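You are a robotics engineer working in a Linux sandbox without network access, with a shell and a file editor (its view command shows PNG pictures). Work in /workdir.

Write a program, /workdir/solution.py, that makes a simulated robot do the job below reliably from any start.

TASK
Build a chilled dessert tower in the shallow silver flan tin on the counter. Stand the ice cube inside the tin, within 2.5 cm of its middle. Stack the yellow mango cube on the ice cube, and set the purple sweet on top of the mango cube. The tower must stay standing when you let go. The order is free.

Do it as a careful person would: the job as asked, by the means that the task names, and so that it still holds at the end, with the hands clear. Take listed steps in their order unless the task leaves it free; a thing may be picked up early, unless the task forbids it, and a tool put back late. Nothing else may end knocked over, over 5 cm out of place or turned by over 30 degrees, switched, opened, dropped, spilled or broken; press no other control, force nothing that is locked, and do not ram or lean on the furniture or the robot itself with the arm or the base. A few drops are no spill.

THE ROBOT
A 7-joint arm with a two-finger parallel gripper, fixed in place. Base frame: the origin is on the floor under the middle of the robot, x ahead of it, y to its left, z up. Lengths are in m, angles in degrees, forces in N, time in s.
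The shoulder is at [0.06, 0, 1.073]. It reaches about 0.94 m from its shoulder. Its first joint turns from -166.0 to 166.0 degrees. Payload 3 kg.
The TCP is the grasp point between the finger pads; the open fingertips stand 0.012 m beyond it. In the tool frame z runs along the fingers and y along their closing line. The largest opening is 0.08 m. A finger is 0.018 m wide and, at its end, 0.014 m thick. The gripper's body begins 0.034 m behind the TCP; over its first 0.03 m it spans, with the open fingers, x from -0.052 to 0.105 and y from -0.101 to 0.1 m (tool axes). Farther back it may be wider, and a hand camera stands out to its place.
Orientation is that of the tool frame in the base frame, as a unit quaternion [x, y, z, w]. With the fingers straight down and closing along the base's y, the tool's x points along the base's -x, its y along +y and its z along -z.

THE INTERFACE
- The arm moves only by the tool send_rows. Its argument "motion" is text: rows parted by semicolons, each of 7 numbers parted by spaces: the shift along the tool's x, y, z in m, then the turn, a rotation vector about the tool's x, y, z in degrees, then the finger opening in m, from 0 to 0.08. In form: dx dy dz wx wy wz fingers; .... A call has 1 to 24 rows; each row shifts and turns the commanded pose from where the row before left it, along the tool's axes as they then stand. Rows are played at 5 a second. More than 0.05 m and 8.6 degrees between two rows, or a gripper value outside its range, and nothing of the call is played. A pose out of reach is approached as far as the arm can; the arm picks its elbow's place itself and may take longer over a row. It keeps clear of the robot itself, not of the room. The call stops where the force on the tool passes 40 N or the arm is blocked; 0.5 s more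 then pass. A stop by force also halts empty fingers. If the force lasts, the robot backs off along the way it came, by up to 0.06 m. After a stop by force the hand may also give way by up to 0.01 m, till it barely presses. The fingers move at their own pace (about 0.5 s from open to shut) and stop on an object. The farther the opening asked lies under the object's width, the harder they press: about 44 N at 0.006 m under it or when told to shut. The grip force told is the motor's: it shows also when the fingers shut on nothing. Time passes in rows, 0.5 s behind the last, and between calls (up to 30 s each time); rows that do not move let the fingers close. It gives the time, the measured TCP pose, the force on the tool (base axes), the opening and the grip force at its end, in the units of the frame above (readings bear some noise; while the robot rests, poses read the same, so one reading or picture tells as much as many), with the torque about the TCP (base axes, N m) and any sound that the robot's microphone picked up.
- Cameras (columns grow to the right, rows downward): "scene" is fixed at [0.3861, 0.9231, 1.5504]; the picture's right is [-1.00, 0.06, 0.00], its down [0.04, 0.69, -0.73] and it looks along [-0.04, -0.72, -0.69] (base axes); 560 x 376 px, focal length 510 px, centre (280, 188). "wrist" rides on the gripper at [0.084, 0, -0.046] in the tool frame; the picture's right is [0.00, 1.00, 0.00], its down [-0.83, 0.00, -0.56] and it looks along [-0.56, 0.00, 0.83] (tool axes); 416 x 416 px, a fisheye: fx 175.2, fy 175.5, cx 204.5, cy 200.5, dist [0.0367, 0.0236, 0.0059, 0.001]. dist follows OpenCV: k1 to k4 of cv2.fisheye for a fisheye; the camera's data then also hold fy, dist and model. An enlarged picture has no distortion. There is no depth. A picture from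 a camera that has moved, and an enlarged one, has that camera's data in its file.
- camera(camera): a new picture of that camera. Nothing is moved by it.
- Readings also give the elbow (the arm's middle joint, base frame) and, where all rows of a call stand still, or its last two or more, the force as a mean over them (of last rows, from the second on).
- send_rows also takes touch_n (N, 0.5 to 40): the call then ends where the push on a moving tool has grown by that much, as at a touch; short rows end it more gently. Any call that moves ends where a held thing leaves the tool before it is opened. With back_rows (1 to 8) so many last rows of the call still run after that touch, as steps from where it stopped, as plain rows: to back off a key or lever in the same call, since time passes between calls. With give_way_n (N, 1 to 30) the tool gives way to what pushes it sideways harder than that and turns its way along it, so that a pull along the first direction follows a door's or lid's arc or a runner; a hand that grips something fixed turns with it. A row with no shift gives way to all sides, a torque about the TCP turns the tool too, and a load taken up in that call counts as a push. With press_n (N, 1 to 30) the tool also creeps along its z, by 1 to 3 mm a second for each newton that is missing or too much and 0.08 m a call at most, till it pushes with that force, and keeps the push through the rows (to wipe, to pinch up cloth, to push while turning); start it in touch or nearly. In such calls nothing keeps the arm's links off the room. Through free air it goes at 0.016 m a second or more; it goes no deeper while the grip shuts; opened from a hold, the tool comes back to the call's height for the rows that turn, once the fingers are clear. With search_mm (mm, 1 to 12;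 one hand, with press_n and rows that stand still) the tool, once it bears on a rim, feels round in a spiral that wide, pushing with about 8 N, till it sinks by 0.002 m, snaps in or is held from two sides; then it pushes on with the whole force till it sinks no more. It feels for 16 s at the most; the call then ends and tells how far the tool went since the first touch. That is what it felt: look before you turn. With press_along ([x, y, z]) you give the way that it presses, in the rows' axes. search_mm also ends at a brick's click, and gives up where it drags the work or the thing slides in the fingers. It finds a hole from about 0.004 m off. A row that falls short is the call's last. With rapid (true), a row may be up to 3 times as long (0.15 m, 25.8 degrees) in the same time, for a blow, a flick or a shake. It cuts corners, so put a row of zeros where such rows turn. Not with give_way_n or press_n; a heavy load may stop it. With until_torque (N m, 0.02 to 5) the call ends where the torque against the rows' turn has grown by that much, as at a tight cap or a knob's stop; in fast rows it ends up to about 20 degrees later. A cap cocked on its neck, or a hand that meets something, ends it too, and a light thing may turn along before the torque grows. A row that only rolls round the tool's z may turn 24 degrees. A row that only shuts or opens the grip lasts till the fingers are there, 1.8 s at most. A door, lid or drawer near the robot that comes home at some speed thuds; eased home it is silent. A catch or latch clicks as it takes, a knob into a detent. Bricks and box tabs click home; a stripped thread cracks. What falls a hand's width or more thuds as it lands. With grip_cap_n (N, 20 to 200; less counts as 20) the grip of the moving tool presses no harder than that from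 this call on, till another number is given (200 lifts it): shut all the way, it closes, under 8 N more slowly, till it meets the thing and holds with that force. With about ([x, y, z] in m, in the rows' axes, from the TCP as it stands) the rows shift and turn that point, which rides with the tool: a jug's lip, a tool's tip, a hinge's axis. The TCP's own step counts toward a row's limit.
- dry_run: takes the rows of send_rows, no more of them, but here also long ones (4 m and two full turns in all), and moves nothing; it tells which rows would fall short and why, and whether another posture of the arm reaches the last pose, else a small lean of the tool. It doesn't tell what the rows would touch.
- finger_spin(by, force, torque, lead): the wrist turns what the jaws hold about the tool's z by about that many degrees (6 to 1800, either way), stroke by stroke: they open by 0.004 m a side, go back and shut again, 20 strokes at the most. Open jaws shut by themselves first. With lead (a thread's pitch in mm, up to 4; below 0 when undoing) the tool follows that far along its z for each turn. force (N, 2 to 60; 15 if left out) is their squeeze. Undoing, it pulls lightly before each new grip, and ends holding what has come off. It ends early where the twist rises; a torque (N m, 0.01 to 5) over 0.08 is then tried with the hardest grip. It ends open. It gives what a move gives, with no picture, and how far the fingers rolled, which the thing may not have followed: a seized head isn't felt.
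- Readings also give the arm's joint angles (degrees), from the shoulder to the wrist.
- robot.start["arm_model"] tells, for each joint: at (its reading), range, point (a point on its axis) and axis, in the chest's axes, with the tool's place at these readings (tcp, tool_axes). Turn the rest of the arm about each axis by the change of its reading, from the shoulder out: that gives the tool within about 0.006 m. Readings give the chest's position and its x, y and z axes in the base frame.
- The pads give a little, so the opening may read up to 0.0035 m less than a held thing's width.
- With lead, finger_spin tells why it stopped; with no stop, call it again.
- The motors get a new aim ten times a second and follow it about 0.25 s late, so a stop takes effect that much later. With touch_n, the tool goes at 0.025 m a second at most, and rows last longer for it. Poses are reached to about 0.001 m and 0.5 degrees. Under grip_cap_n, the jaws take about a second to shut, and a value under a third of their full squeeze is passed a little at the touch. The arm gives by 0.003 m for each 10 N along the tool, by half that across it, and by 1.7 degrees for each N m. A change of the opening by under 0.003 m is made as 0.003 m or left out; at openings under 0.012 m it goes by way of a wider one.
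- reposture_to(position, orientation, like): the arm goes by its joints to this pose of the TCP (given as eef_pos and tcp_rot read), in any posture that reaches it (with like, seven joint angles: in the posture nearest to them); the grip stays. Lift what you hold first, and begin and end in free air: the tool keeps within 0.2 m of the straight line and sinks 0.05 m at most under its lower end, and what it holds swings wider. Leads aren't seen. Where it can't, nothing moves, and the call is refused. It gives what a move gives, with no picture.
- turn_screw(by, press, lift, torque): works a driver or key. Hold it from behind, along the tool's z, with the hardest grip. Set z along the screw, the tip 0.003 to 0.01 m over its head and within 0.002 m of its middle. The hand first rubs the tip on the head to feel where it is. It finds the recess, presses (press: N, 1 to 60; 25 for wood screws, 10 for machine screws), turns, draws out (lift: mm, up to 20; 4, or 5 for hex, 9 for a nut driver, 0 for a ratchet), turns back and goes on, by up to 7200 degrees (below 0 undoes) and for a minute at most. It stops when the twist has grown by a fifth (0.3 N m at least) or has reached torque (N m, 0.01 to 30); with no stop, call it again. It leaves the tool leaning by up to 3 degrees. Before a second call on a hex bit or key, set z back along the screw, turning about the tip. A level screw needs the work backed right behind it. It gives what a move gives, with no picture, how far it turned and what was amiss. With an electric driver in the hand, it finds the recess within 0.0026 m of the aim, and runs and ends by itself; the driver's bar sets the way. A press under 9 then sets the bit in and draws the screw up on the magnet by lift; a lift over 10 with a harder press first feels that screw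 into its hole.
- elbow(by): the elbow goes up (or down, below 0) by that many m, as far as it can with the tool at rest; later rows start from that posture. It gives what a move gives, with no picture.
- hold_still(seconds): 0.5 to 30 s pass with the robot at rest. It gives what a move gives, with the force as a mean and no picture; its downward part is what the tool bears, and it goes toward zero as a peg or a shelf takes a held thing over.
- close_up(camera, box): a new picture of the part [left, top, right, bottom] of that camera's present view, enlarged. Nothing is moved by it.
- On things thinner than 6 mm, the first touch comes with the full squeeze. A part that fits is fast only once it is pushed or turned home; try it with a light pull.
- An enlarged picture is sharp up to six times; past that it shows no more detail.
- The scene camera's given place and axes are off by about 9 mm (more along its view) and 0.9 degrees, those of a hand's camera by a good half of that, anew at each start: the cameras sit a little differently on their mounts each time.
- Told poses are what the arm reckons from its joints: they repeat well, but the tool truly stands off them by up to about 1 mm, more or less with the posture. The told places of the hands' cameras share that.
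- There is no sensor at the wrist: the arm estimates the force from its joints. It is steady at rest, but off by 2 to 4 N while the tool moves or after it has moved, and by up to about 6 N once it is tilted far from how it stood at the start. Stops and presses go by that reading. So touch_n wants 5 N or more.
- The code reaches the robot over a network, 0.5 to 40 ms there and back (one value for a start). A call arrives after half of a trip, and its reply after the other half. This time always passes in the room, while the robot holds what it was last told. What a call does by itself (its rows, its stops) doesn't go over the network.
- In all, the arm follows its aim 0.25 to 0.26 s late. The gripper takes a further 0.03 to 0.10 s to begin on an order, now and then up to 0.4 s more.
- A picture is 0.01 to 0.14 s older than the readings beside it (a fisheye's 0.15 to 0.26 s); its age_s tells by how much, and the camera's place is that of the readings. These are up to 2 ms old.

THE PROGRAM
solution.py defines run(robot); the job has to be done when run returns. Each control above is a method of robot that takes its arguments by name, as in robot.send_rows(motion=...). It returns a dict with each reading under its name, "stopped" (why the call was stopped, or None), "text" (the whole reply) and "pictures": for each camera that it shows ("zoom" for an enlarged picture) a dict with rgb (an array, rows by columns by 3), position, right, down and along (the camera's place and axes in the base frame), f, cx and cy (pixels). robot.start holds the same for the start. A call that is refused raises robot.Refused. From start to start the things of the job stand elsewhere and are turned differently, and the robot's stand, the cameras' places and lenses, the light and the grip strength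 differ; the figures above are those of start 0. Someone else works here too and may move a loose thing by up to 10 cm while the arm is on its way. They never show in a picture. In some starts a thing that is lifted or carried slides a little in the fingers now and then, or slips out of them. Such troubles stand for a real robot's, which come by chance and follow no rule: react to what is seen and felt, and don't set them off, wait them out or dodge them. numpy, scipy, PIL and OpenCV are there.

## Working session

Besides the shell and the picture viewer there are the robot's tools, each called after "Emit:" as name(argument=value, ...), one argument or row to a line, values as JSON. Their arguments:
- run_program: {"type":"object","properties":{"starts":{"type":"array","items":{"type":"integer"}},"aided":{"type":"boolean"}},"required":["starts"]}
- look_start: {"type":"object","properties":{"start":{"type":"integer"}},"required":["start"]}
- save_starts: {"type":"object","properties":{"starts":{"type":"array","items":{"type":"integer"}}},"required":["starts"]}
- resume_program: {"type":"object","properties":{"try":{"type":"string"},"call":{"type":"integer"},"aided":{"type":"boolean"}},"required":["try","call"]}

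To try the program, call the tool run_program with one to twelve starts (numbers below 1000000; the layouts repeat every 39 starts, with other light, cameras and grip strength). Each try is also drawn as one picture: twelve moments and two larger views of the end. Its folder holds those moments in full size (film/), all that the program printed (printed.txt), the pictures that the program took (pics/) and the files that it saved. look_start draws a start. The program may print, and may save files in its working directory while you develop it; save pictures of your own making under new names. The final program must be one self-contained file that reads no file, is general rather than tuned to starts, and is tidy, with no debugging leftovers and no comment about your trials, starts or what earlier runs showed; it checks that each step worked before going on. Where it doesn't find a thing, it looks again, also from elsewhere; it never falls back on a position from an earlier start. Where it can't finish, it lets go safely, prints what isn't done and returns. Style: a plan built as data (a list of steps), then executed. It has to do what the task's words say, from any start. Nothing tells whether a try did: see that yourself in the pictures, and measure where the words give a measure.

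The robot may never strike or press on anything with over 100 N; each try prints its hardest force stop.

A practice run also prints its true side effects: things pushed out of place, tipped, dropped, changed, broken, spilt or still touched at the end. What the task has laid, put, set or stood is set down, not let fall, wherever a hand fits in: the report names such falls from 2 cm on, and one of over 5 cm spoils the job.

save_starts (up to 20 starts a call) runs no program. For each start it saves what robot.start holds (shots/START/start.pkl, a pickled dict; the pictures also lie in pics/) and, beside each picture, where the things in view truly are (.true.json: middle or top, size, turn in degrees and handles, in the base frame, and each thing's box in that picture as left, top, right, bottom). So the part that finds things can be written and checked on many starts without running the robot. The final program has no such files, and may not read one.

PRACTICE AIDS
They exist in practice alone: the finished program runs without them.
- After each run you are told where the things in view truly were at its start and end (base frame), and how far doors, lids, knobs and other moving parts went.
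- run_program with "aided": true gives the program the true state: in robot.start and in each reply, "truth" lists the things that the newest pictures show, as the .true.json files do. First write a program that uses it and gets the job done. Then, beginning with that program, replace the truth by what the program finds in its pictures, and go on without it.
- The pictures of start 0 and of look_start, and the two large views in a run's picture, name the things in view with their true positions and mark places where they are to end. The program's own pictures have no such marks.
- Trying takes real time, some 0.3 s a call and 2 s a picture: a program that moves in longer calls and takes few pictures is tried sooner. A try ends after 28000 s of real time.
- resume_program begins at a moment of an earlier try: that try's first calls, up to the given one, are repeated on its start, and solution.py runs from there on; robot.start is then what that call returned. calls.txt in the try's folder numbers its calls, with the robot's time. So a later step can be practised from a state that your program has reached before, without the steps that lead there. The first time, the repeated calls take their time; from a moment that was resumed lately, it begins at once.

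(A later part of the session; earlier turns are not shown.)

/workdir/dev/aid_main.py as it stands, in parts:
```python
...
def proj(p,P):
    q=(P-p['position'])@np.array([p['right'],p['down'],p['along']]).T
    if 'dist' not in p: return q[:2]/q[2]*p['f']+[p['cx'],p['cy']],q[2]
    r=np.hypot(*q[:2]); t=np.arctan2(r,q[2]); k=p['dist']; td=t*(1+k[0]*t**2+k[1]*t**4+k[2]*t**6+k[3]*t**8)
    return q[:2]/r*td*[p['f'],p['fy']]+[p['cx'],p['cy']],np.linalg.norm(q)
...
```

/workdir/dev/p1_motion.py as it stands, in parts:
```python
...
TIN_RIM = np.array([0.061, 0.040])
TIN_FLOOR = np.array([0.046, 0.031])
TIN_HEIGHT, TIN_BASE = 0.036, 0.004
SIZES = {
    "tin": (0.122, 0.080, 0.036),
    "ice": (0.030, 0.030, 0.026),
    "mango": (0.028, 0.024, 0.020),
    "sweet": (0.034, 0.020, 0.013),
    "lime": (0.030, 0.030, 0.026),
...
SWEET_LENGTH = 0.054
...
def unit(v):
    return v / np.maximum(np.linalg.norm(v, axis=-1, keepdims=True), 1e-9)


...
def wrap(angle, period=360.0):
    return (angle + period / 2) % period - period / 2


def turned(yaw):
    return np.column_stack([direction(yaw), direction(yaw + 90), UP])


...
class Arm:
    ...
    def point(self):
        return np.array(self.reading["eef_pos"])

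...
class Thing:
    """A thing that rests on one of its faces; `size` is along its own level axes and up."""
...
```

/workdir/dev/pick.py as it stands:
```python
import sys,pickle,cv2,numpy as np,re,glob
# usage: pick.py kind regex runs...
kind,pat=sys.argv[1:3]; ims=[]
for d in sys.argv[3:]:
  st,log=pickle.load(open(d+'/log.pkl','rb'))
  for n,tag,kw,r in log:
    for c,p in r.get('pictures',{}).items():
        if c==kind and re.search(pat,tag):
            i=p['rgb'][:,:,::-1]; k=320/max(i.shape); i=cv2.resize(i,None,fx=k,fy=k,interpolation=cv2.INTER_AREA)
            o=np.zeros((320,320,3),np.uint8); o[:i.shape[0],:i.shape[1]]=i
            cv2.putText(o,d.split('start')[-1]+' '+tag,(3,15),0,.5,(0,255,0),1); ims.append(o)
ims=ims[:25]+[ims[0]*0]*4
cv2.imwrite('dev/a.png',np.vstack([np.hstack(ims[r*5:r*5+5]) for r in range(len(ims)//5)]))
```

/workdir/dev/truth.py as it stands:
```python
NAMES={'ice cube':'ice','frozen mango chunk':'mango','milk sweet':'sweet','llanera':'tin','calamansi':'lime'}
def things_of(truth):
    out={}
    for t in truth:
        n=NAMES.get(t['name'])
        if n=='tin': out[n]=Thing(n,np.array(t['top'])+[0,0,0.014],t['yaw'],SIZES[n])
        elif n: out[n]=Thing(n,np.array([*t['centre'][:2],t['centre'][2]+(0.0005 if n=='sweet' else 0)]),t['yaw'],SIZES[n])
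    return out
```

```bash
cd /workdir; cat > dev/aim.py <<'E'
import sys,pickle,numpy as np
from scipy.spatial.transform import Rotation as Rot
st,log=pickle.load(open(sys.argv[1]+'/log.pkl','rb'))
p=np.array(st['eef_pos']);R=Rot.from_quat(st['tcp_rot'])
t0,t1=float(sys.argv[2]),float(sys.argv[3])
for n,tag,kw,r in log:
    if n=='send_rows':
        rows=np.array([[float(v) for v in x.split()] for x in kw['motion'].split(';')])
        for x in rows: p=p+R.apply(x[:3]);R=R*Rot.from_rotvec(x[3:6],degrees=True)
        if t0<=r['t']<=t1: print(r['t'],tag,len(rows),np.round(1000*(r['eef_pos']-p),1),np.round((R.inv()*Rot.from_quat(r['tcp_rot'])).as_rotvec(degrees=True),1),r['eef_pos'][2],r['wrist_force'],r['gripper_width'],(r['stopped'] or '')[:20])
        if r['stopped']: p=np.array(r['eef_pos']);R=Rot.from_quat(r['tcp_rot'])
E
python dev/aim.py runs/007_start58 14 84; echo; python dev/aim.py runs/007_start46 22 36; grep ice runs/007_start46/dbg.txt | cut -c1-150
```

```text
14.3 survey tin 15 [ 0.2 -0.1  0.4] [ 0.1  0.2 -0.1] 0.9914 [-0.2, -1.3, -0.2] 0.0801 
15.5 hover ice 3 [0.2 0.1 0.4] [ 0.1  0.2 -0.1] 0.9464 [-0.1, -1.0, 0.1] 0.042 
17.9 low ice 9 [-0.3 -0.1  0.3] [ 0.1  0.2 -0.1] 0.9212 [-0.1, -0.9, -0.3] 0.042 
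19.1 low ice 2 [-0.3 -0.1  0.3] [ 0.1  0.2 -0.1] 0.9212 [0.3, -0.9, 0.0] 0.0294 
20.6 grip ice 5 [-0.2 -0.5  0.9] [ 0.1  0.2 -0.1] 1.0008 [-0.6, 1.3, -0.9] 0.0294 
23.4 lift ice 11 [-0.5 -0.3  1.1] [-0.   0.  -0.1] 1.0033 [-0.5, 2.1, -0.9] 0.0294 
25.7 over ice 8 [ 0.2 -0.9  1.2] [ 0.1 -0.   0. ] 0.9345 [0.8, -0.1, 1.0] 0.0294 
29.1 near ice 14 [ 0.1 -0.1  4.5] [0.2 0.2 0. ] 0.9248 [-0.1, 0.2, 5.8] 0.0294 
30.6 touch ice 2 [ 0.1 -0.2  4.6] [ 0.1 -0.   0. ] 0.9249 [1.2, 1.0, -0.9] 0.0374 
33.0 touch ice 9 [-0.8 -0.7  2. ] [ 0.1 -0.   0. ] 0.9923 [0.0, 0.4, -0.6] 0.0374 
34.1 touch ice 2 [-0.8 -0.7  1.9] [ 0.1 -0.   0. ] 0.9922 [-0.2, 0.5, -0.7] 0.0797 
37.2 done ice 12 [-0.3 -0.6  2.5] [ 0.1 -0.1  0.1] 0.9885 [0.8, 0.0, 0.4] 0.0797 
38.4 hover mango 3 [-0.6 -0.6  2.8] [ 0.1 -0.1  0.1] 0.9428 [0.3, -1.3, -0.1] 0.0398 
40.8 low mango 9 [-0.5 -1.3  2. ] [ 0.1 -0.1  0.1] 0.918 [-0.4, 0.2, -0.5] 0.0398 
41.9 low mango 2 [-0.6 -0.9  2. ] [ 0.1 -0.1  0.1] 0.918 [-0.3, -0.2, -0.7] 0.0262 
43.5 grip mango 5 [-0.8 -1.   2.3] [-0.  -0.1  0.1] 1.0023 [1.6, 0.5, -2.9] 0.0262 
46.5 lift mango 12 [-0.3 -0.3  2. ] [ 0.1 -0.2 -0.1] 1.001 [1.0, 1.6, 0.0] 0.0262 
48.3 over mango 6 [ 0.1 -0.6  1.9] [-0.  -0.1 -0.2] 0.9569 [0.3, -0.7, -0.8] 0.0262 
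51.7 near mango 14 [ 0.4 -0.1  5.2] [ 0.1 -0.2 -0.2] 0.9472 [-0.9, -1.2, 3.9] 0.0262 
53.3 touch mango 2 [ 0.3 -0.1  5.3] [-0.  -0.1 -0.2] 0.9473 [0.6, -0.9, -1.8] 0.035 
55.6 touch mango 9 [ 0.3 -1.   2.7] [-0.  -0.1 -0.2] 1.0147 [0.3, 0.2, -0.2] 0.035 
56.8 touch mango 2 [ 0.3 -0.9  2.7] [-0.  -0.1 -0.2] 1.0147 [0.3, 0.1, -0.1] 0.0797 
61.0 done mango 18 [ 0.5 -0.8  2.3] [0.  0.  0.1] 0.9862 [0.4, -0.4, -0.6] 0.0797 
62.4 hover sweet 4 [ 0.4 -0.7  2.7] [-0.   0.1  0. ] 0.9356 [0.4, 1.7, 0.3] 0.032 
64.4 low sweet 7 [ 0.6 -0.7  2.7] [-0.   0.1  0. ] 0.9166 [2.3, 0.8, 0.4] 0.032 
65.3 low sweet 2 [ 0.5 -0.7  2.8] [-0.   0.1  0. ] 0.9197 [2.7, 2.0, -0.2] 0.032 
66.5 low sweet 2 [ 0.5 -0.7  2.8] [-0.   0.1  0. ] 0.9197 [2.7, 2.0, -0.2] 0.0248 
67.4 low sweet 2 [ 0.5 -0.7  2.8] [-0.   0.1  0. ] 0.9197 [2.7, 1.9, -0.2] 0.0248 
68.3 low sweet 2 [ 0.7 -0.8  2.8] [-0.   0.1  0. ] 0.9167 [1.2, 1.6, -0.6] 0.0248 
69.3 low sweet 2 [ 0.4 -0.6  3.3] [-0.   0.1  0. ] 0.9202 [-0.1, 1.3, -0.6] 0.0248 
70.2 low sweet 2 [ 0.4 -0.6  3.2] [-0.   0.1  0. ] 0.9201 [-0.1, 1.5, -0.8] 0.0248 
71.2 low sweet 2 [-0.2 -0.5  2.8] [0. 0. 0.] 0.9197 [0.4, 0.7, 0.0] 0.0248 
72.1 low sweet 2 [ 0.2 -0.2  2.3] [-0.   0.1  0. ] 0.9162 [0.5, -0.4, -0.4] 0.0248 
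73.0 low sweet 2 [ 0.2 -0.4  2.9] [-0.   0.1  0. ] 0.9198 [0.9, 0.7, -0.3] 0.0248 
74.0 low sweet 2 [ 0.2 -0.4  2.9] [-0.   0.1  0. ] 0.9198 [0.7, 0.6, -0.5] 0.0248 
74.9 low sweet 2 [ 0.  -0.4  2.9] [-0.   0.1  0. ] 0.9198 [0.0, -1.1, 0.0] 0.0248 
75.8 low sweet 2 [ 0.2 -0.4  2.2] [-0.   0.1  0. ] 0.9161 [0.2, -0.3, 0.3] 0.0248 
77.0 low sweet 2 [ 0.3 -0.4  2.1] [-0.   0.1  0. ] 0.916 [0.1, -0.2, 0.1] 0.0192 
78.5 grip sweet 5 [-0.3 -0.9  2.5] [-0.   0.1  0. ] 1.0024 [-0.4, 0.6, -0.7] 0.0192 
81.0 lift sweet 9 [-0.  -1.1  2.6] [-0.1  0.1  0.2] 1.0135 [-0.1, 0.0, 0.7] 0.0192 
82.6 over sweet 5 [-0.3 -1.   2.3] [-0.1  0.1  0.2] 0.9757 [-0.3, -0.2, -1.6] 0.0192 

23.2 lift ice 9 [-0.1  0.2 -0. ] [-0.1 -0.1  0. ] 1.0019 [0.9, 1.3, -0.8] 0.0294 
25.3 over ice 8 [-0.2  0.4 -0.2] [-0.1 -0.1  0. ] 0.9326 [0.0, 0.0, 0.8] 0.0294 
28.8 near ice 14 [-0.   0.8  5.2] [-0.1 -0.1  0. ] 0.925 [0.1, 1.3, 1.0] 0.0294 stopped in row 14: t
29.9 touch ice 2 [-0.1  0.   0.1] [-0.1 -0.1  0. ] 0.9251 [0.0, 1.5, 0.4] 0.0374 
32.2 touch ice 9 [-0.3 -0.6 -0.4] [-0.1  0.   0. ] 0.9946 [-1.0, 0.5, -2.2] 0.0374 
33.5 touch ice 2 [-0.4 -0.6 -0.5] [-0.1  0.   0. ] 0.9945 [-0.9, 0.4, -2.4] 0.0794 
ice Transfer(pick=Pose(point=array([0.462, 0.646, 0.921]), heading=np.float64(-81.00000000000007), lean=0), place=Pose(point=array([0.462, 0.499, 0.92
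   grip ice 19.3 in hand [-0.2 -0.2  8. ] w 0.0294 F [-0.8  0.2  0.4] [(0, 9.0)]
   lift ice 20.8 in hand [ 0.  -0.6  7.8] w 0.0294 F [ 0.4  2.4 -0.4] [(0, 9.0)]
   over ice 23.2 in hand [-0.8 -0.   7.9] w 0.0294 F [ 0.9  1.3 -0.8] [(0, -6.0)]
   near ice 25.3 in hand [-0.5 -0.3  7.6] w 0.0294 F [0.  0.  0.8] [(0, -6.0)]
   touch ice 28.8 in hand [-0.1 -0.1  8. ] w 0.0294 F [0.1 1.3 1. ] [(0, -6.0)]
```

```bash
cd /workdir; for d in runs/007*; do echo -n "$d: "; grep -h "in hand" $d/dbg.txt | grep -E "grip|lift|over|near" | sed -E 's/.*in hand \[([^]]*)\].*\[\(([0-9]+),.*/\1 t\2/' | awk '{printf "%s/%s%s ", $1,$3,($4=="t0"?"":$4)} NR%4==0{printf "| "}'; echo; done; python dev/pick.py zoom "^survey (tin|ice)" runs/006_start{1,5,20,31}; 
```

```text
runs/007_start46: -0.2/8. 0./7.8 -0.8/7.9 -0.5/7.6 | -0.3/5.5 -0.4/5.2 -0.4/5.5t1 -0.5/6.t1 | -0.8/6.8 0.1/6.6 -0.3/6.7 -0.4/7.1 | 
runs/007_start48: 0.1/8.6 -0.3/8.7 -0.1/8.9 -0.1/8.1 | 0.5/5.2 0.2/5.5 -0.8/9.8 -0.2/9.6 | -0.6/5.4 -1.1/6.1 -1.1/8.2 -1.3/8.4 | 
runs/007_start49: -0.2/8.9 -0.4/8.2 -0.3/12.t1 -0.7/12.6t1 | 0.2/4.7 0./5.3 -0.1/4.9 -0.1/5. | -0.7/6.3 -1.6/7.1 -0.5/7.1 -1.2/6.7 | 
runs/007_start50: 0.4/8.t1 0.8/7.6t1 -0.7/7.9t1 -0.6/7.8t1 | -0.3/5.8 0.2/5.5 1./5.8t1 0.4/4.9 | -0.1/6.3 -0.2/6.7 -0.2/6.7 -0.6/8.1t1 | 
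runs/007_start53: -0./7.8 -0.3/7.3 0.7/7.8 0.2/8.1 | -0.6/7.5 -0.4/7.2 -0.6/7.5 -0.7/7.2 | -0.1/6.1 -0.7/6.2 -0.2/6.6 0.1/6.3 | 
runs/007_start54: 0.1/9.4 0./9.1 -0.2/9.6 0.2/9.4 | -1.6/9.8 -2.2/9.4 -2.2/10.t1 -2.6/9.3 | 0.3/8.3 -0.1/8.9 0.1/8.5 0.1/8.9 | 
runs/007_start55: -0.1/7.2 0.8/7.1 0.3/10.7 -0.1/11. | 0./4.9 -0.9/5. -1./4.7t1 -1.2/6.t1 | 0.1/6. 0.7/6.5 0.8/5.7 0.8/6.7 | 
runs/007_start56: 0.1/8.4 0.2/8.4 0.1/8.1 0.8/7.8 | -2.4/8.4 -2./7.8 -1.5/8.7 -1.1/8.1 | 0./7.3 -0./7.5 0.5/8. 0.1/7.9 | 
runs/007_start57: -0./8.1 -0.1/8.1 -0.2/7.6 0.1/7.6 | -0.3/6.2 0.3/5.7 0.4/6.4 0.4/5.5 | 0./6.8 0.9/6.9 0.8/7.5 0.6/7.2 | 
runs/007_start58: 0./8.2 -0.4/7.8 0.1/8.3 0.1/8.5 | 0.6/8. 1./7.3 0.7/7. 0.2/6.9 | 5.6/8.5 4.8/8.9 4.2/9. 4.6/8.2 | 
runs/007_start60: 0.5/9.1 0.7/9.5 1./8.9 0.5/8.8 | 0.8/4.8t1 1./4.8t1 0.9/4.5t1 0.6/4.6t1 | 0.4/5.7 0.5/5.8 0.7/6.1t1 0.7/6.3t1 | 
runs/007_start70: 0./7.8t1 -0.1/7.3t1 -0.1/7.4 0.5/7.3t1 | -2.3/6.7 -1.8/6.1 -2.4/7. -2.4/6.4 | -0.8/6.7 -0.5/7. -1./8.6 -1.4/10.8t1 | 
```

View /workdir/dev/a.png

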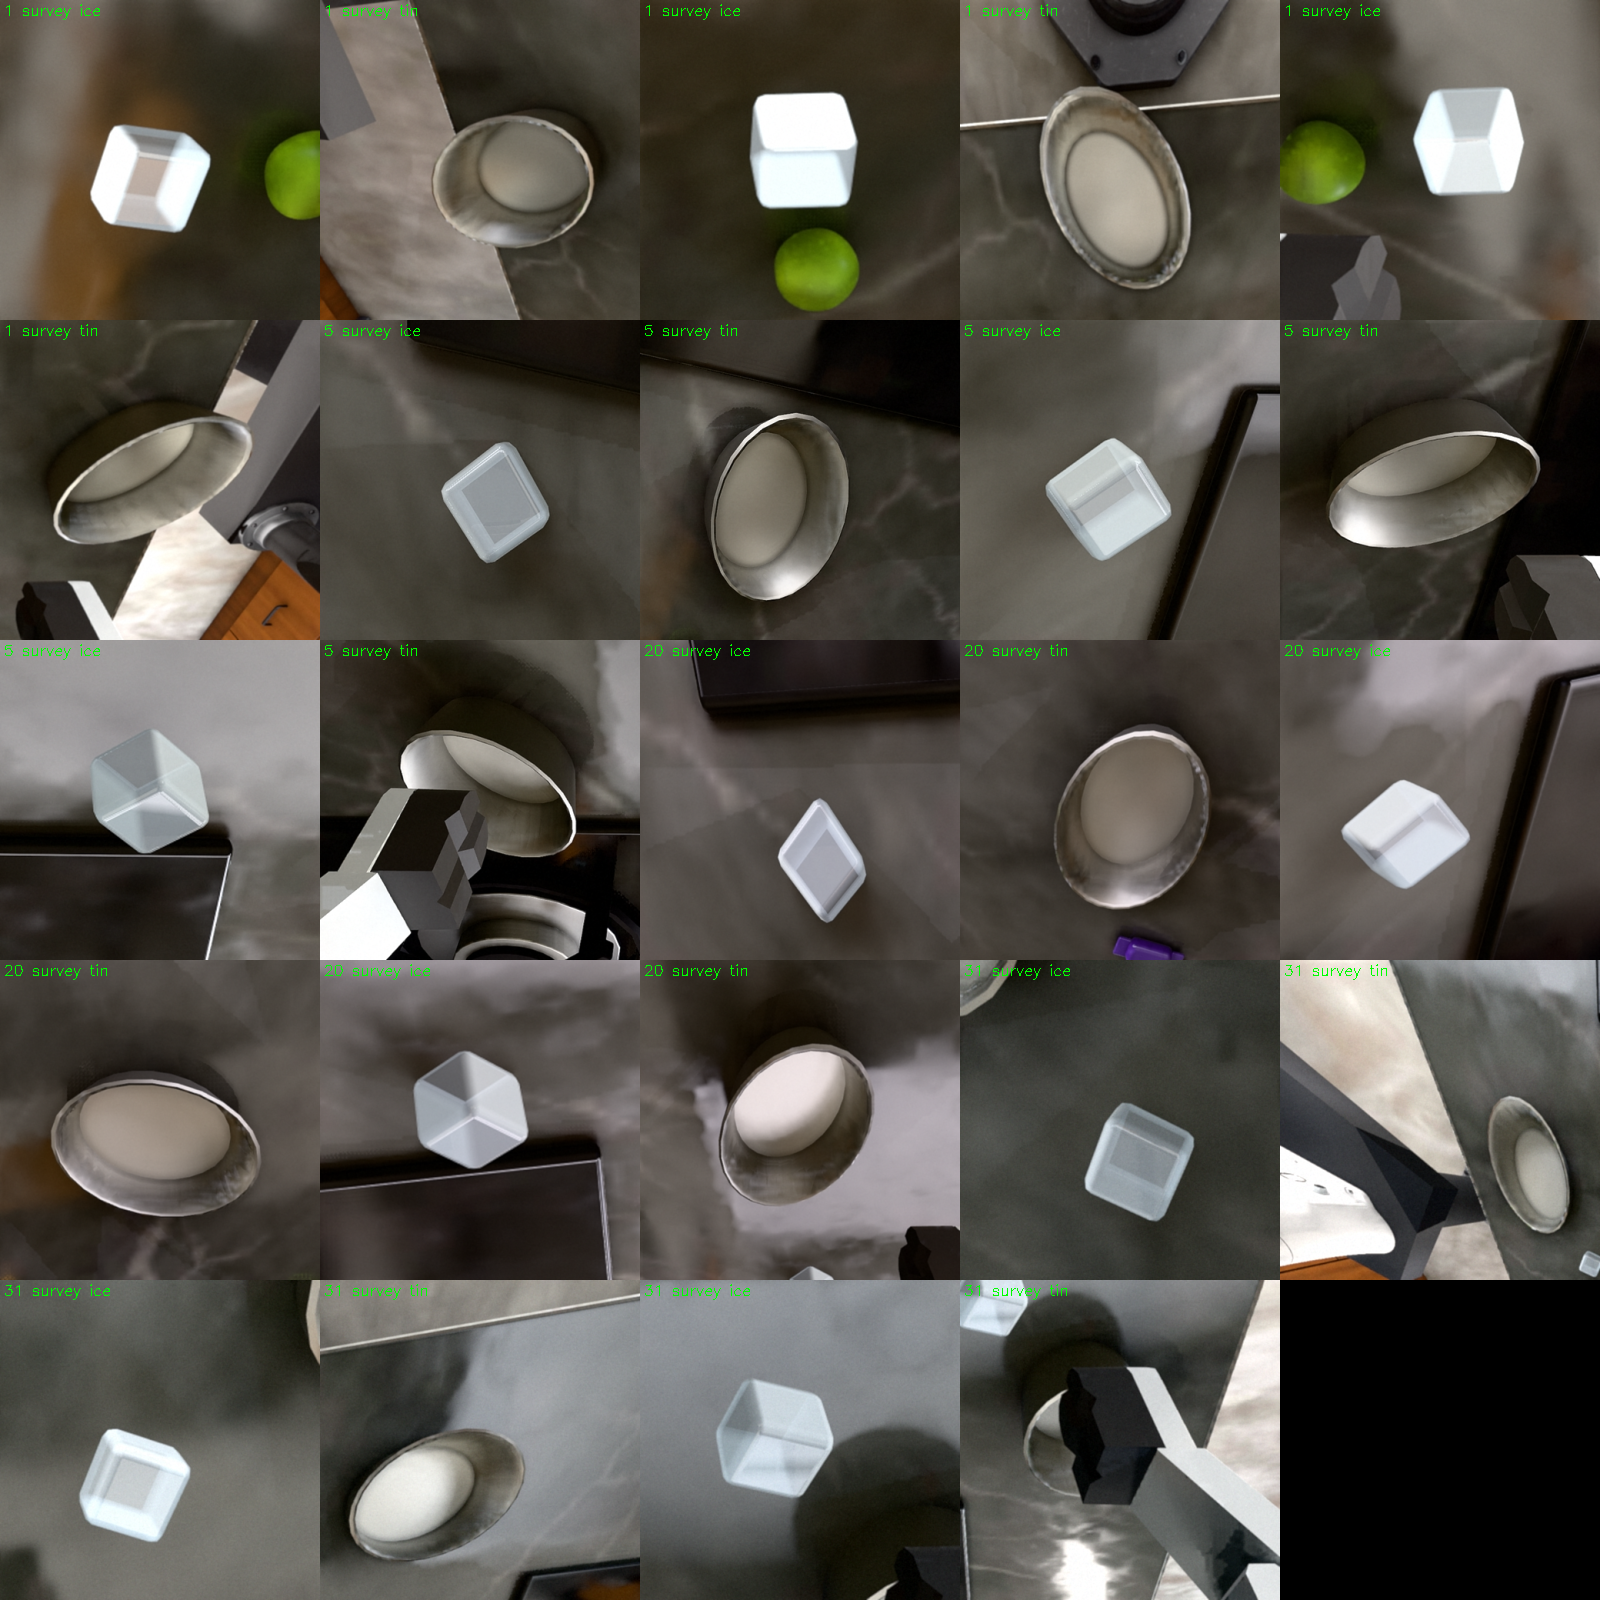

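```bash
cd /workdir; cat > dev/p2_vision.py <<'E'


# ------------------------------------------------------------------ matching outlines in pictures

COLOURS = {"mango": (0.55, 0.45, -1.0), "sweet": (0.15, -1.0, 0.85), "lime": (-0.7, 1.0, -0.3)}
BEVELS = {"ice": 0.003, "mango": 0.003, "sweet": 0.004, "lime": 0.007}
WRAPPER_END = (0.012, 0.018, 0.003)
RIM_RADIUS = 0.0012


class Picture:
    """A picture with its camera; `mount` is a shift and a turn that correct the camera's data."""

    def __init__(self, data, mount=np.zeros(6)):
        self.data = data
        self.rgb = data["rgb"].astype(np.float32)
        told = np.column_stack([data["right"], data["down"], data["along"]])
        self.eye = data["position"] + told @ mount[:3]
        self.axes = told @ Rotation.from_rotvec(mount[3:]).as_matrix()
        self.fields = {}

    def project(self, points):
        data = self.data
        x, y, z = np.moveaxis(((points - self.eye) @ self.axes).astype(np.float32), -1, 0)
        if "dist" in data:
            aside = np.hypot(x, y) + 1e-9
            angle = np.arctan2(aside, z)
            scale = angle * np.polyval([*data["dist"][::-1], 1.0], angle * angle) / aside
        else:
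            scale = 1 / np.maximum(z, 1e-3)
        pixels = [x * scale * data["f"] + data["cx"], y * scale * data.get("fy", data["f"]) + data["cy"]]
        return np.stack(pixels, axis=-1).astype(np.float32) - 0.5

    def scale(self, point):
        """Pixels to the metre at this point."""
        ray = unit(point - self.eye)
        across = 0.001 * unit(np.cross(ray, self.axes[:, :2].T))
        return float(np.linalg.norm(self.project(point + across) - self.project(point), axis=1).mean()) / 0.001

    def edges(self, name, blur):
        """For a coloured thing, unit gradients of its colour; else edge directions with doubled angles."""
        key = name in COLOURS and name, blur
        if key not in self.fields:
            image = (self.rgb @ np.float32(COLOURS[name]))[..., None] if name in COLOURS else self.rgb
            image = cv2.GaussianBlur(image, (0, 0), blur).reshape(image.shape)
            if name not in COLOURS:
                image = image - cv2.GaussianBlur(image, (0, 0), 3 * blur)
            down, right = np.gradient(image * 2.5 * blur, axis=(0, 1))
            strength = np.sqrt((right ** 2 + down ** 2).mean(axis=2))
            peak = cv2.dilate(strength, np.ones((2 * int(2 * blur) + 1,) * 2, np.uint8))
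            if name in COLOURS:
                field = np.dstack([right, down]) / (peak + 12)[..., None]
            else:
                field = np.dstack([(right ** 2 - down ** 2).mean(axis=2), (2 * right * down).mean(axis=2)])
                field /= (peak ** 2 + 5 ** 2)[..., None]
            self.fields[key] = field.astype(np.float32)
        return self.fields[key]

    def match(self, name, size, centres, axes, blur):
        """How well the thing's outline lies on edges of the picture (1 at best), for many poses."""
        eyes = np.einsum("nij,ni->nj", axes, self.eye - centres).astype(np.float32)
        points, tangents, weights = outline(name, size, eyes, 2 if len(centres) > 500 else 6)
        back = axes.transpose(0, 2, 1)
        pixels = self.project(centres[:, None] + points @ back)
        run = self.project(centres[:, None] + (points + 0.001 * tangents) @ back) - pixels
        length = np.hypot(run[..., 0], run[..., 1]) + 1e-6
        across, down = -run[..., 1] / length, run[..., 0] / length
        if name not in COLOURS:
            across, down = across ** 2 - down ** 2, 2 * across * down
        found = cv2.remap(self.edges(name, blur), pixels, None, cv2.INTER_LINEAR)
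        weights = weights * length
        return (weights * (found[..., 0] * across + found[..., 1] * down)).sum(axis=1) / (weights.sum(axis=1) + 1e-9)


def box_outline(size, bevel, middle, eyes, count):
    """Points, clockwise tangents and weights along the silhouette of a bevelled box."""
    half, basis = np.array(size) / 2 - bevel, np.eye(3)
    rows = [(middle + (2 * (i + 0.5) / count - 1) * half[k] * basis[k]
             + a * half[k - 2] * basis[k - 2] + b * half[k - 1] * basis[k - 1],
             a * basis[k - 2], b * basis[k - 1], a * b * basis[k], np.full(3, half[k]))
            for k in range(3) for a in (-1, 1) for b in (-1, 1) for i in range(count)]
    cores, first, second, tangents, lengths = np.array(rows, np.float32).transpose(1, 0, 2)
    to_first = eyes @ first.T - (cores * first).sum(axis=1)
    to_second = eyes @ second.T - (cores * second).sum(axis=1)
    share = bevel / (np.hypot(to_first, to_second) + 1e-9)
    points = cores + (share * np.abs(to_second))[..., None] * first + (share * np.abs(to_first))[..., None] * second
    return points, -np.sign(to_first)[..., None] * tangents, (to_first * to_second < 0) * lengths[:, 0]


def tin_outline(eyes, count):
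    """Both sides of the tin's rim, and the part of its floor's edge that shows."""
    angles = np.linspace(0, 2 * np.pi, 8 * count, endpoint=False)
    circle = np.column_stack([np.cos(angles), np.sin(angles)])
    rim, floor = (np.insert(circle * half, 2, z - TIN_HEIGHT / 2, axis=1) for half, z in
                  ((TIN_RIM - RIM_RADIUS, TIN_HEIGHT - RIM_RADIUS), (TIN_FLOOR, TIN_BASE)))
    rim_tangent, floor_tangent = (np.roll(ring, -1, 0) - np.roll(ring, 1, 0) for ring in (rim, floor))
    side = RIM_RADIUS * unit(np.cross(rim_tangent, eyes[:, None] - rim))
    rays = eyes[:, None] - floor
    exits = floor + rays * (TIN_HEIGHT - TIN_BASE) / rays[..., 2:]
    shows = np.linalg.norm(exits[..., :2] / (TIN_RIM - 0.003), axis=-1) < 1
    points = np.concatenate([rim + side, rim - side, floor + 0 * side], axis=1)
    weights = np.concatenate([np.ones(shows.shape), np.full(shows.shape, 0.5), shows], axis=1)
    return points, np.concatenate([rim_tangent, rim_tangent, floor_tangent]) / 0.02, weights


def outline(name, size, eyes, count):
    if name == "tin":
        return tin_outline(eyes, count)
    parts = [box_outline(size, BEVELS[name], np.zeros(3), eyes, count)]
    if name == "sweet":
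        end = WRAPPER_END if size[1] > size[2] else (WRAPPER_END[0], WRAPPER_END[2], WRAPPER_END[1])
        reach = (SWEET_LENGTH - end[0]) / 2
        parts += [box_outline(end, 0.001, np.array([side * reach, 0, 0]), eyes, count // 2) for side in (-1, 1)]
        parts[1:] = [(points, tangents, 2 * weights) for points, tangents, weights in parts[1:]]
    return tuple(np.concatenate(pieces, axis=1) for pieces in zip(*parts))


def blur_for(step, scale):
    """The smoothing, in pixels, that suits a search in steps of this many metres."""
    return max(1.0, 2 ** (np.round(2 * np.log2(0.6 * step * scale)) / 2))


def climb(picture, name, size, centre, axes, freedoms, step):
    """Refine a pose along the given freedoms (rows: shift and turn); return centre, axes and score."""
    moves = np.array(list(product((0, -1, 1), repeat=len(freedoms)))) @ np.array(freedoms)
    scale = picture.scale(centre)
    while step > 0.00012:
        turns = Rotation.from_rotvec(step * moves[:, 3:] / (0.4 * size[0])).as_matrix()
        for _ in range(4):
            centres, rotations = centre + step * moves[:, :3], turns @ axes
            scores = picture.match(name, size, centres, rotations, blur_for(step, scale))
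            best = scores.argmax()
            centre, axes = centres[best], rotations[best]
            if best == 0:
                break
        step /= 2
    return centre, axes, scores[best]


ON_LEVEL = [(1, 0, 0, 0, 0, 0), (0, 1, 0, 0, 0, 0), (0, 0, 0, 0, 0, 1)]


def settle(picture, thing, step, loose=False):
    """The thing, moved over its level to where it fits the picture; if loose, also along the line of sight."""
    freedoms = ON_LEVEL + loose * [(*4 * unit(thing.centre - picture.eye), 0, 0, 0)]
    centre, axes, score = climb(picture, thing.name, thing.size, thing.centre, turned(thing.yaw), freedoms, step)
    return replace(thing, centre=centre, yaw=np.degrees(np.arctan2(axes[1, 0], axes[0, 0])), score=score)


def grid(middle, reach, step):
    ticks = np.arange(-reach, reach + step / 2, step)
    offsets = np.array([(x, y, 0.0) for x in ticks for y in ticks])
    return middle + offsets[np.linalg.norm(offsets, axis=1) <= reach]


def search(picture, name, size, spots, step, count):
    """The best separate matches for the thing with its centre near one of the spots, best first."""
    if not len(spots):
        return []
    period = 90 if size[0] == size[1] else 180
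    yaws = np.linspace(0, period, int(np.ceil(np.radians(period) * 0.35 * size[0] / step)), endpoint=False)
    blur = blur_for(step, picture.scale(np.median(spots, axis=0)))
    batches = np.array_split(spots, 1 + len(spots) // 4000)
    scores = np.array([np.concatenate([
        picture.match(name, size, batch, np.broadcast_to(turned(yaw), (len(batch), 3, 3)), blur)
        for batch in batches]) for yaw in yaws])
    best, found = scores.max(axis=0), []
    while len(found) < count and best.max() > 0:
        at = best.argmax()
        found.append(settle(picture, Thing(name, spots[at], yaws[scores[:, at].argmax()], size), step / 2))
        best[np.linalg.norm(spots - spots[at], axis=1) < 1.5 * step + 0.15 * size[0]] = 0
    return sorted(found, key=lambda thing: -thing.score)
E
cat > dev/lib.py <<'E'
import pickle,glob,time,json,sys,re
exec(open('dev/p1_motion.py').read()); exec(open('dev/p2_vision.py').read()); exec(open('dev/truth.py').read())
def shots(d):
    """yield tag,kind,picture data,truth,reading"""
    st,log=pickle.load(open(d+'/log.pkl','rb')); rd=st; T=things_of(st['truth'])
    for c,p in st['pictures'].items(): yield 'start',c,p,dict(T),rd
    for n,tag,kw,r in log:
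        if 'eef_pos' in r: rd=r
        if r.get('pictures'):
            T.update(things_of(r['truth']))
            for c,p in r['pictures'].items(): yield tag,(c if c!='zoom' else 'zoom_'+kw['camera']),p,dict(T),rd
def draw(pic,things,k=1,col=(0,255,0),im=None):
    if im is None: im=cv2.resize(pic.data['rgb'][:,:,::-1],None,fx=k,fy=k,interpolation=cv2.INTER_CUBIC)
    for t in things:
        A=turned(t.yaw); P,_,w=outline(t.name,t.size,((pic.eye-t.centre)@A)[None],8)
        for u in pic.project(t.centre+P[0][w[0]>0]@A.T):
            cv2.circle(im,(int((u[0]+.5)*k),int((u[1]+.5)*k)),1,col,-1)
    return im
def sheet(ims,cols,path='dev/a.png'):
    h=max(i.shape[0] for i in ims);w=max(i.shape[1] for i in ims)
    ims=[np.pad(i,((0,h-i.shape[0]),(0,w-i.shape[1]),(0,0))) for i in ims]
    ims+=[ims[0]*0]*(-len(ims)%cols)
    cv2.imwrite(path,np.vstack([np.hstack(ims[i:i+cols]) for i in range(0,len(ims),cols)]))
def crop(pic,t,im,k,half=None):
    u=pic.project(t.centre)*k; h=int(half or k*pic.scale(t.centre)*(0.075 if t.name=='tin' else 0.034))
    im=np.pad(im,((h,h),(h,h),(0,0))); x,y=int(u[0]),int(u[1])
    return cv2.resize(im[max(y,0):y+2*h,max(x,0):x+2*h],(400,400),interpolation=cv2.INTER_AREA)
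E
cat > dev/t1.py <<'E'
exec(open('dev/lib.py').read())
ims=[]
for tag,kind,p,T,rd in shots('runs/007_start60'):
    if kind=='zoom_wrist' and tag.startswith(('survey','low')):
        n=tag.split()[1]; pic=Picture(p); t0=time.time()
        f=search(pic,n,SIZES[n],grid(T[n].centre,0.015,0.003),0.003,2)
        g=settle(pic,f[0],0.001,True)
        print(tag,np.round(1000*(g.centre-T[n].centre),1),round(wrap(g.yaw-T[n].yaw,90),1),[round(x.score,2) for x in f],round(g.score,2),'%.2fs'%(time.time()-t0))
        ims.append(crop(pic,g,draw(pic,[g],3),3))
sheet(ims,4)
E
python dev/t1.py
```

```text
survey ice [ 2.   1.3 -2.8] 0.1 [np.float32(0.38), np.float32(0.26)] 0.5 0.28s
survey mango [ 10.   -3.3 -15.2] 0.7 [np.float32(0.38), np.float32(0.22)] 0.75 0.13s
survey sweet [ 14.4  -0.2 -21.6] -0.2 [np.float32(0.23), np.float32(0.2)] 0.51 0.15s
survey tin [ 2.6 -1.3 -3.8] 3.2 [np.float64(0.36)] 0.38 0.19s
survey ice [ 0.3  1.1 -0.9] -0.2 [np.float32(0.47), np.float32(0.2)] 0.5 0.21s
survey mango [ 0.   0.3 -2.9] -0.7 [np.float32(0.44), np.float32(0.41)] 0.45 0.07s
survey sweet [  3.9  10.3 -19.6] -0.2 [np.float32(0.23), np.float32(0.15)] 0.54 0.13s
survey tin [ 0.3 -3.6 -0.3] -3.9 [np.float64(0.29)] 0.3 0.17s
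survey ice [-5.8  0.7 -9.7] 0.1 [np.float32(0.26), np.float32(0.21)] 0.33 0.21s
survey mango [ -7.2  -2.3 -14.5] 0.4 [np.float32(0.34), np.float32(0.21)] 0.74 0.06s
survey sweet [ -4.4   1.8 -14.9] -0.2 [np.float32(0.22), np.float32(0.21)] 0.33 0.13s
survey tin [ 4.  -5.3  1.3] -1.6 [np.float64(0.29)] 0.3 0.19s
low ice [-4.  -3.5 -8.7] -0.2 [np.float32(0.23), np.float32(0.13)] 0.45 0.17s
low mango [-5.9 -0.6 -9.8] 0.7 [np.float32(0.31), np.float32(0.21)] 0.76 0.07s
low sweet [7.5 2.2 0. ] 0.6 [np.float32(0.25), np.float32(0.17)] 0.25 0.11s
```

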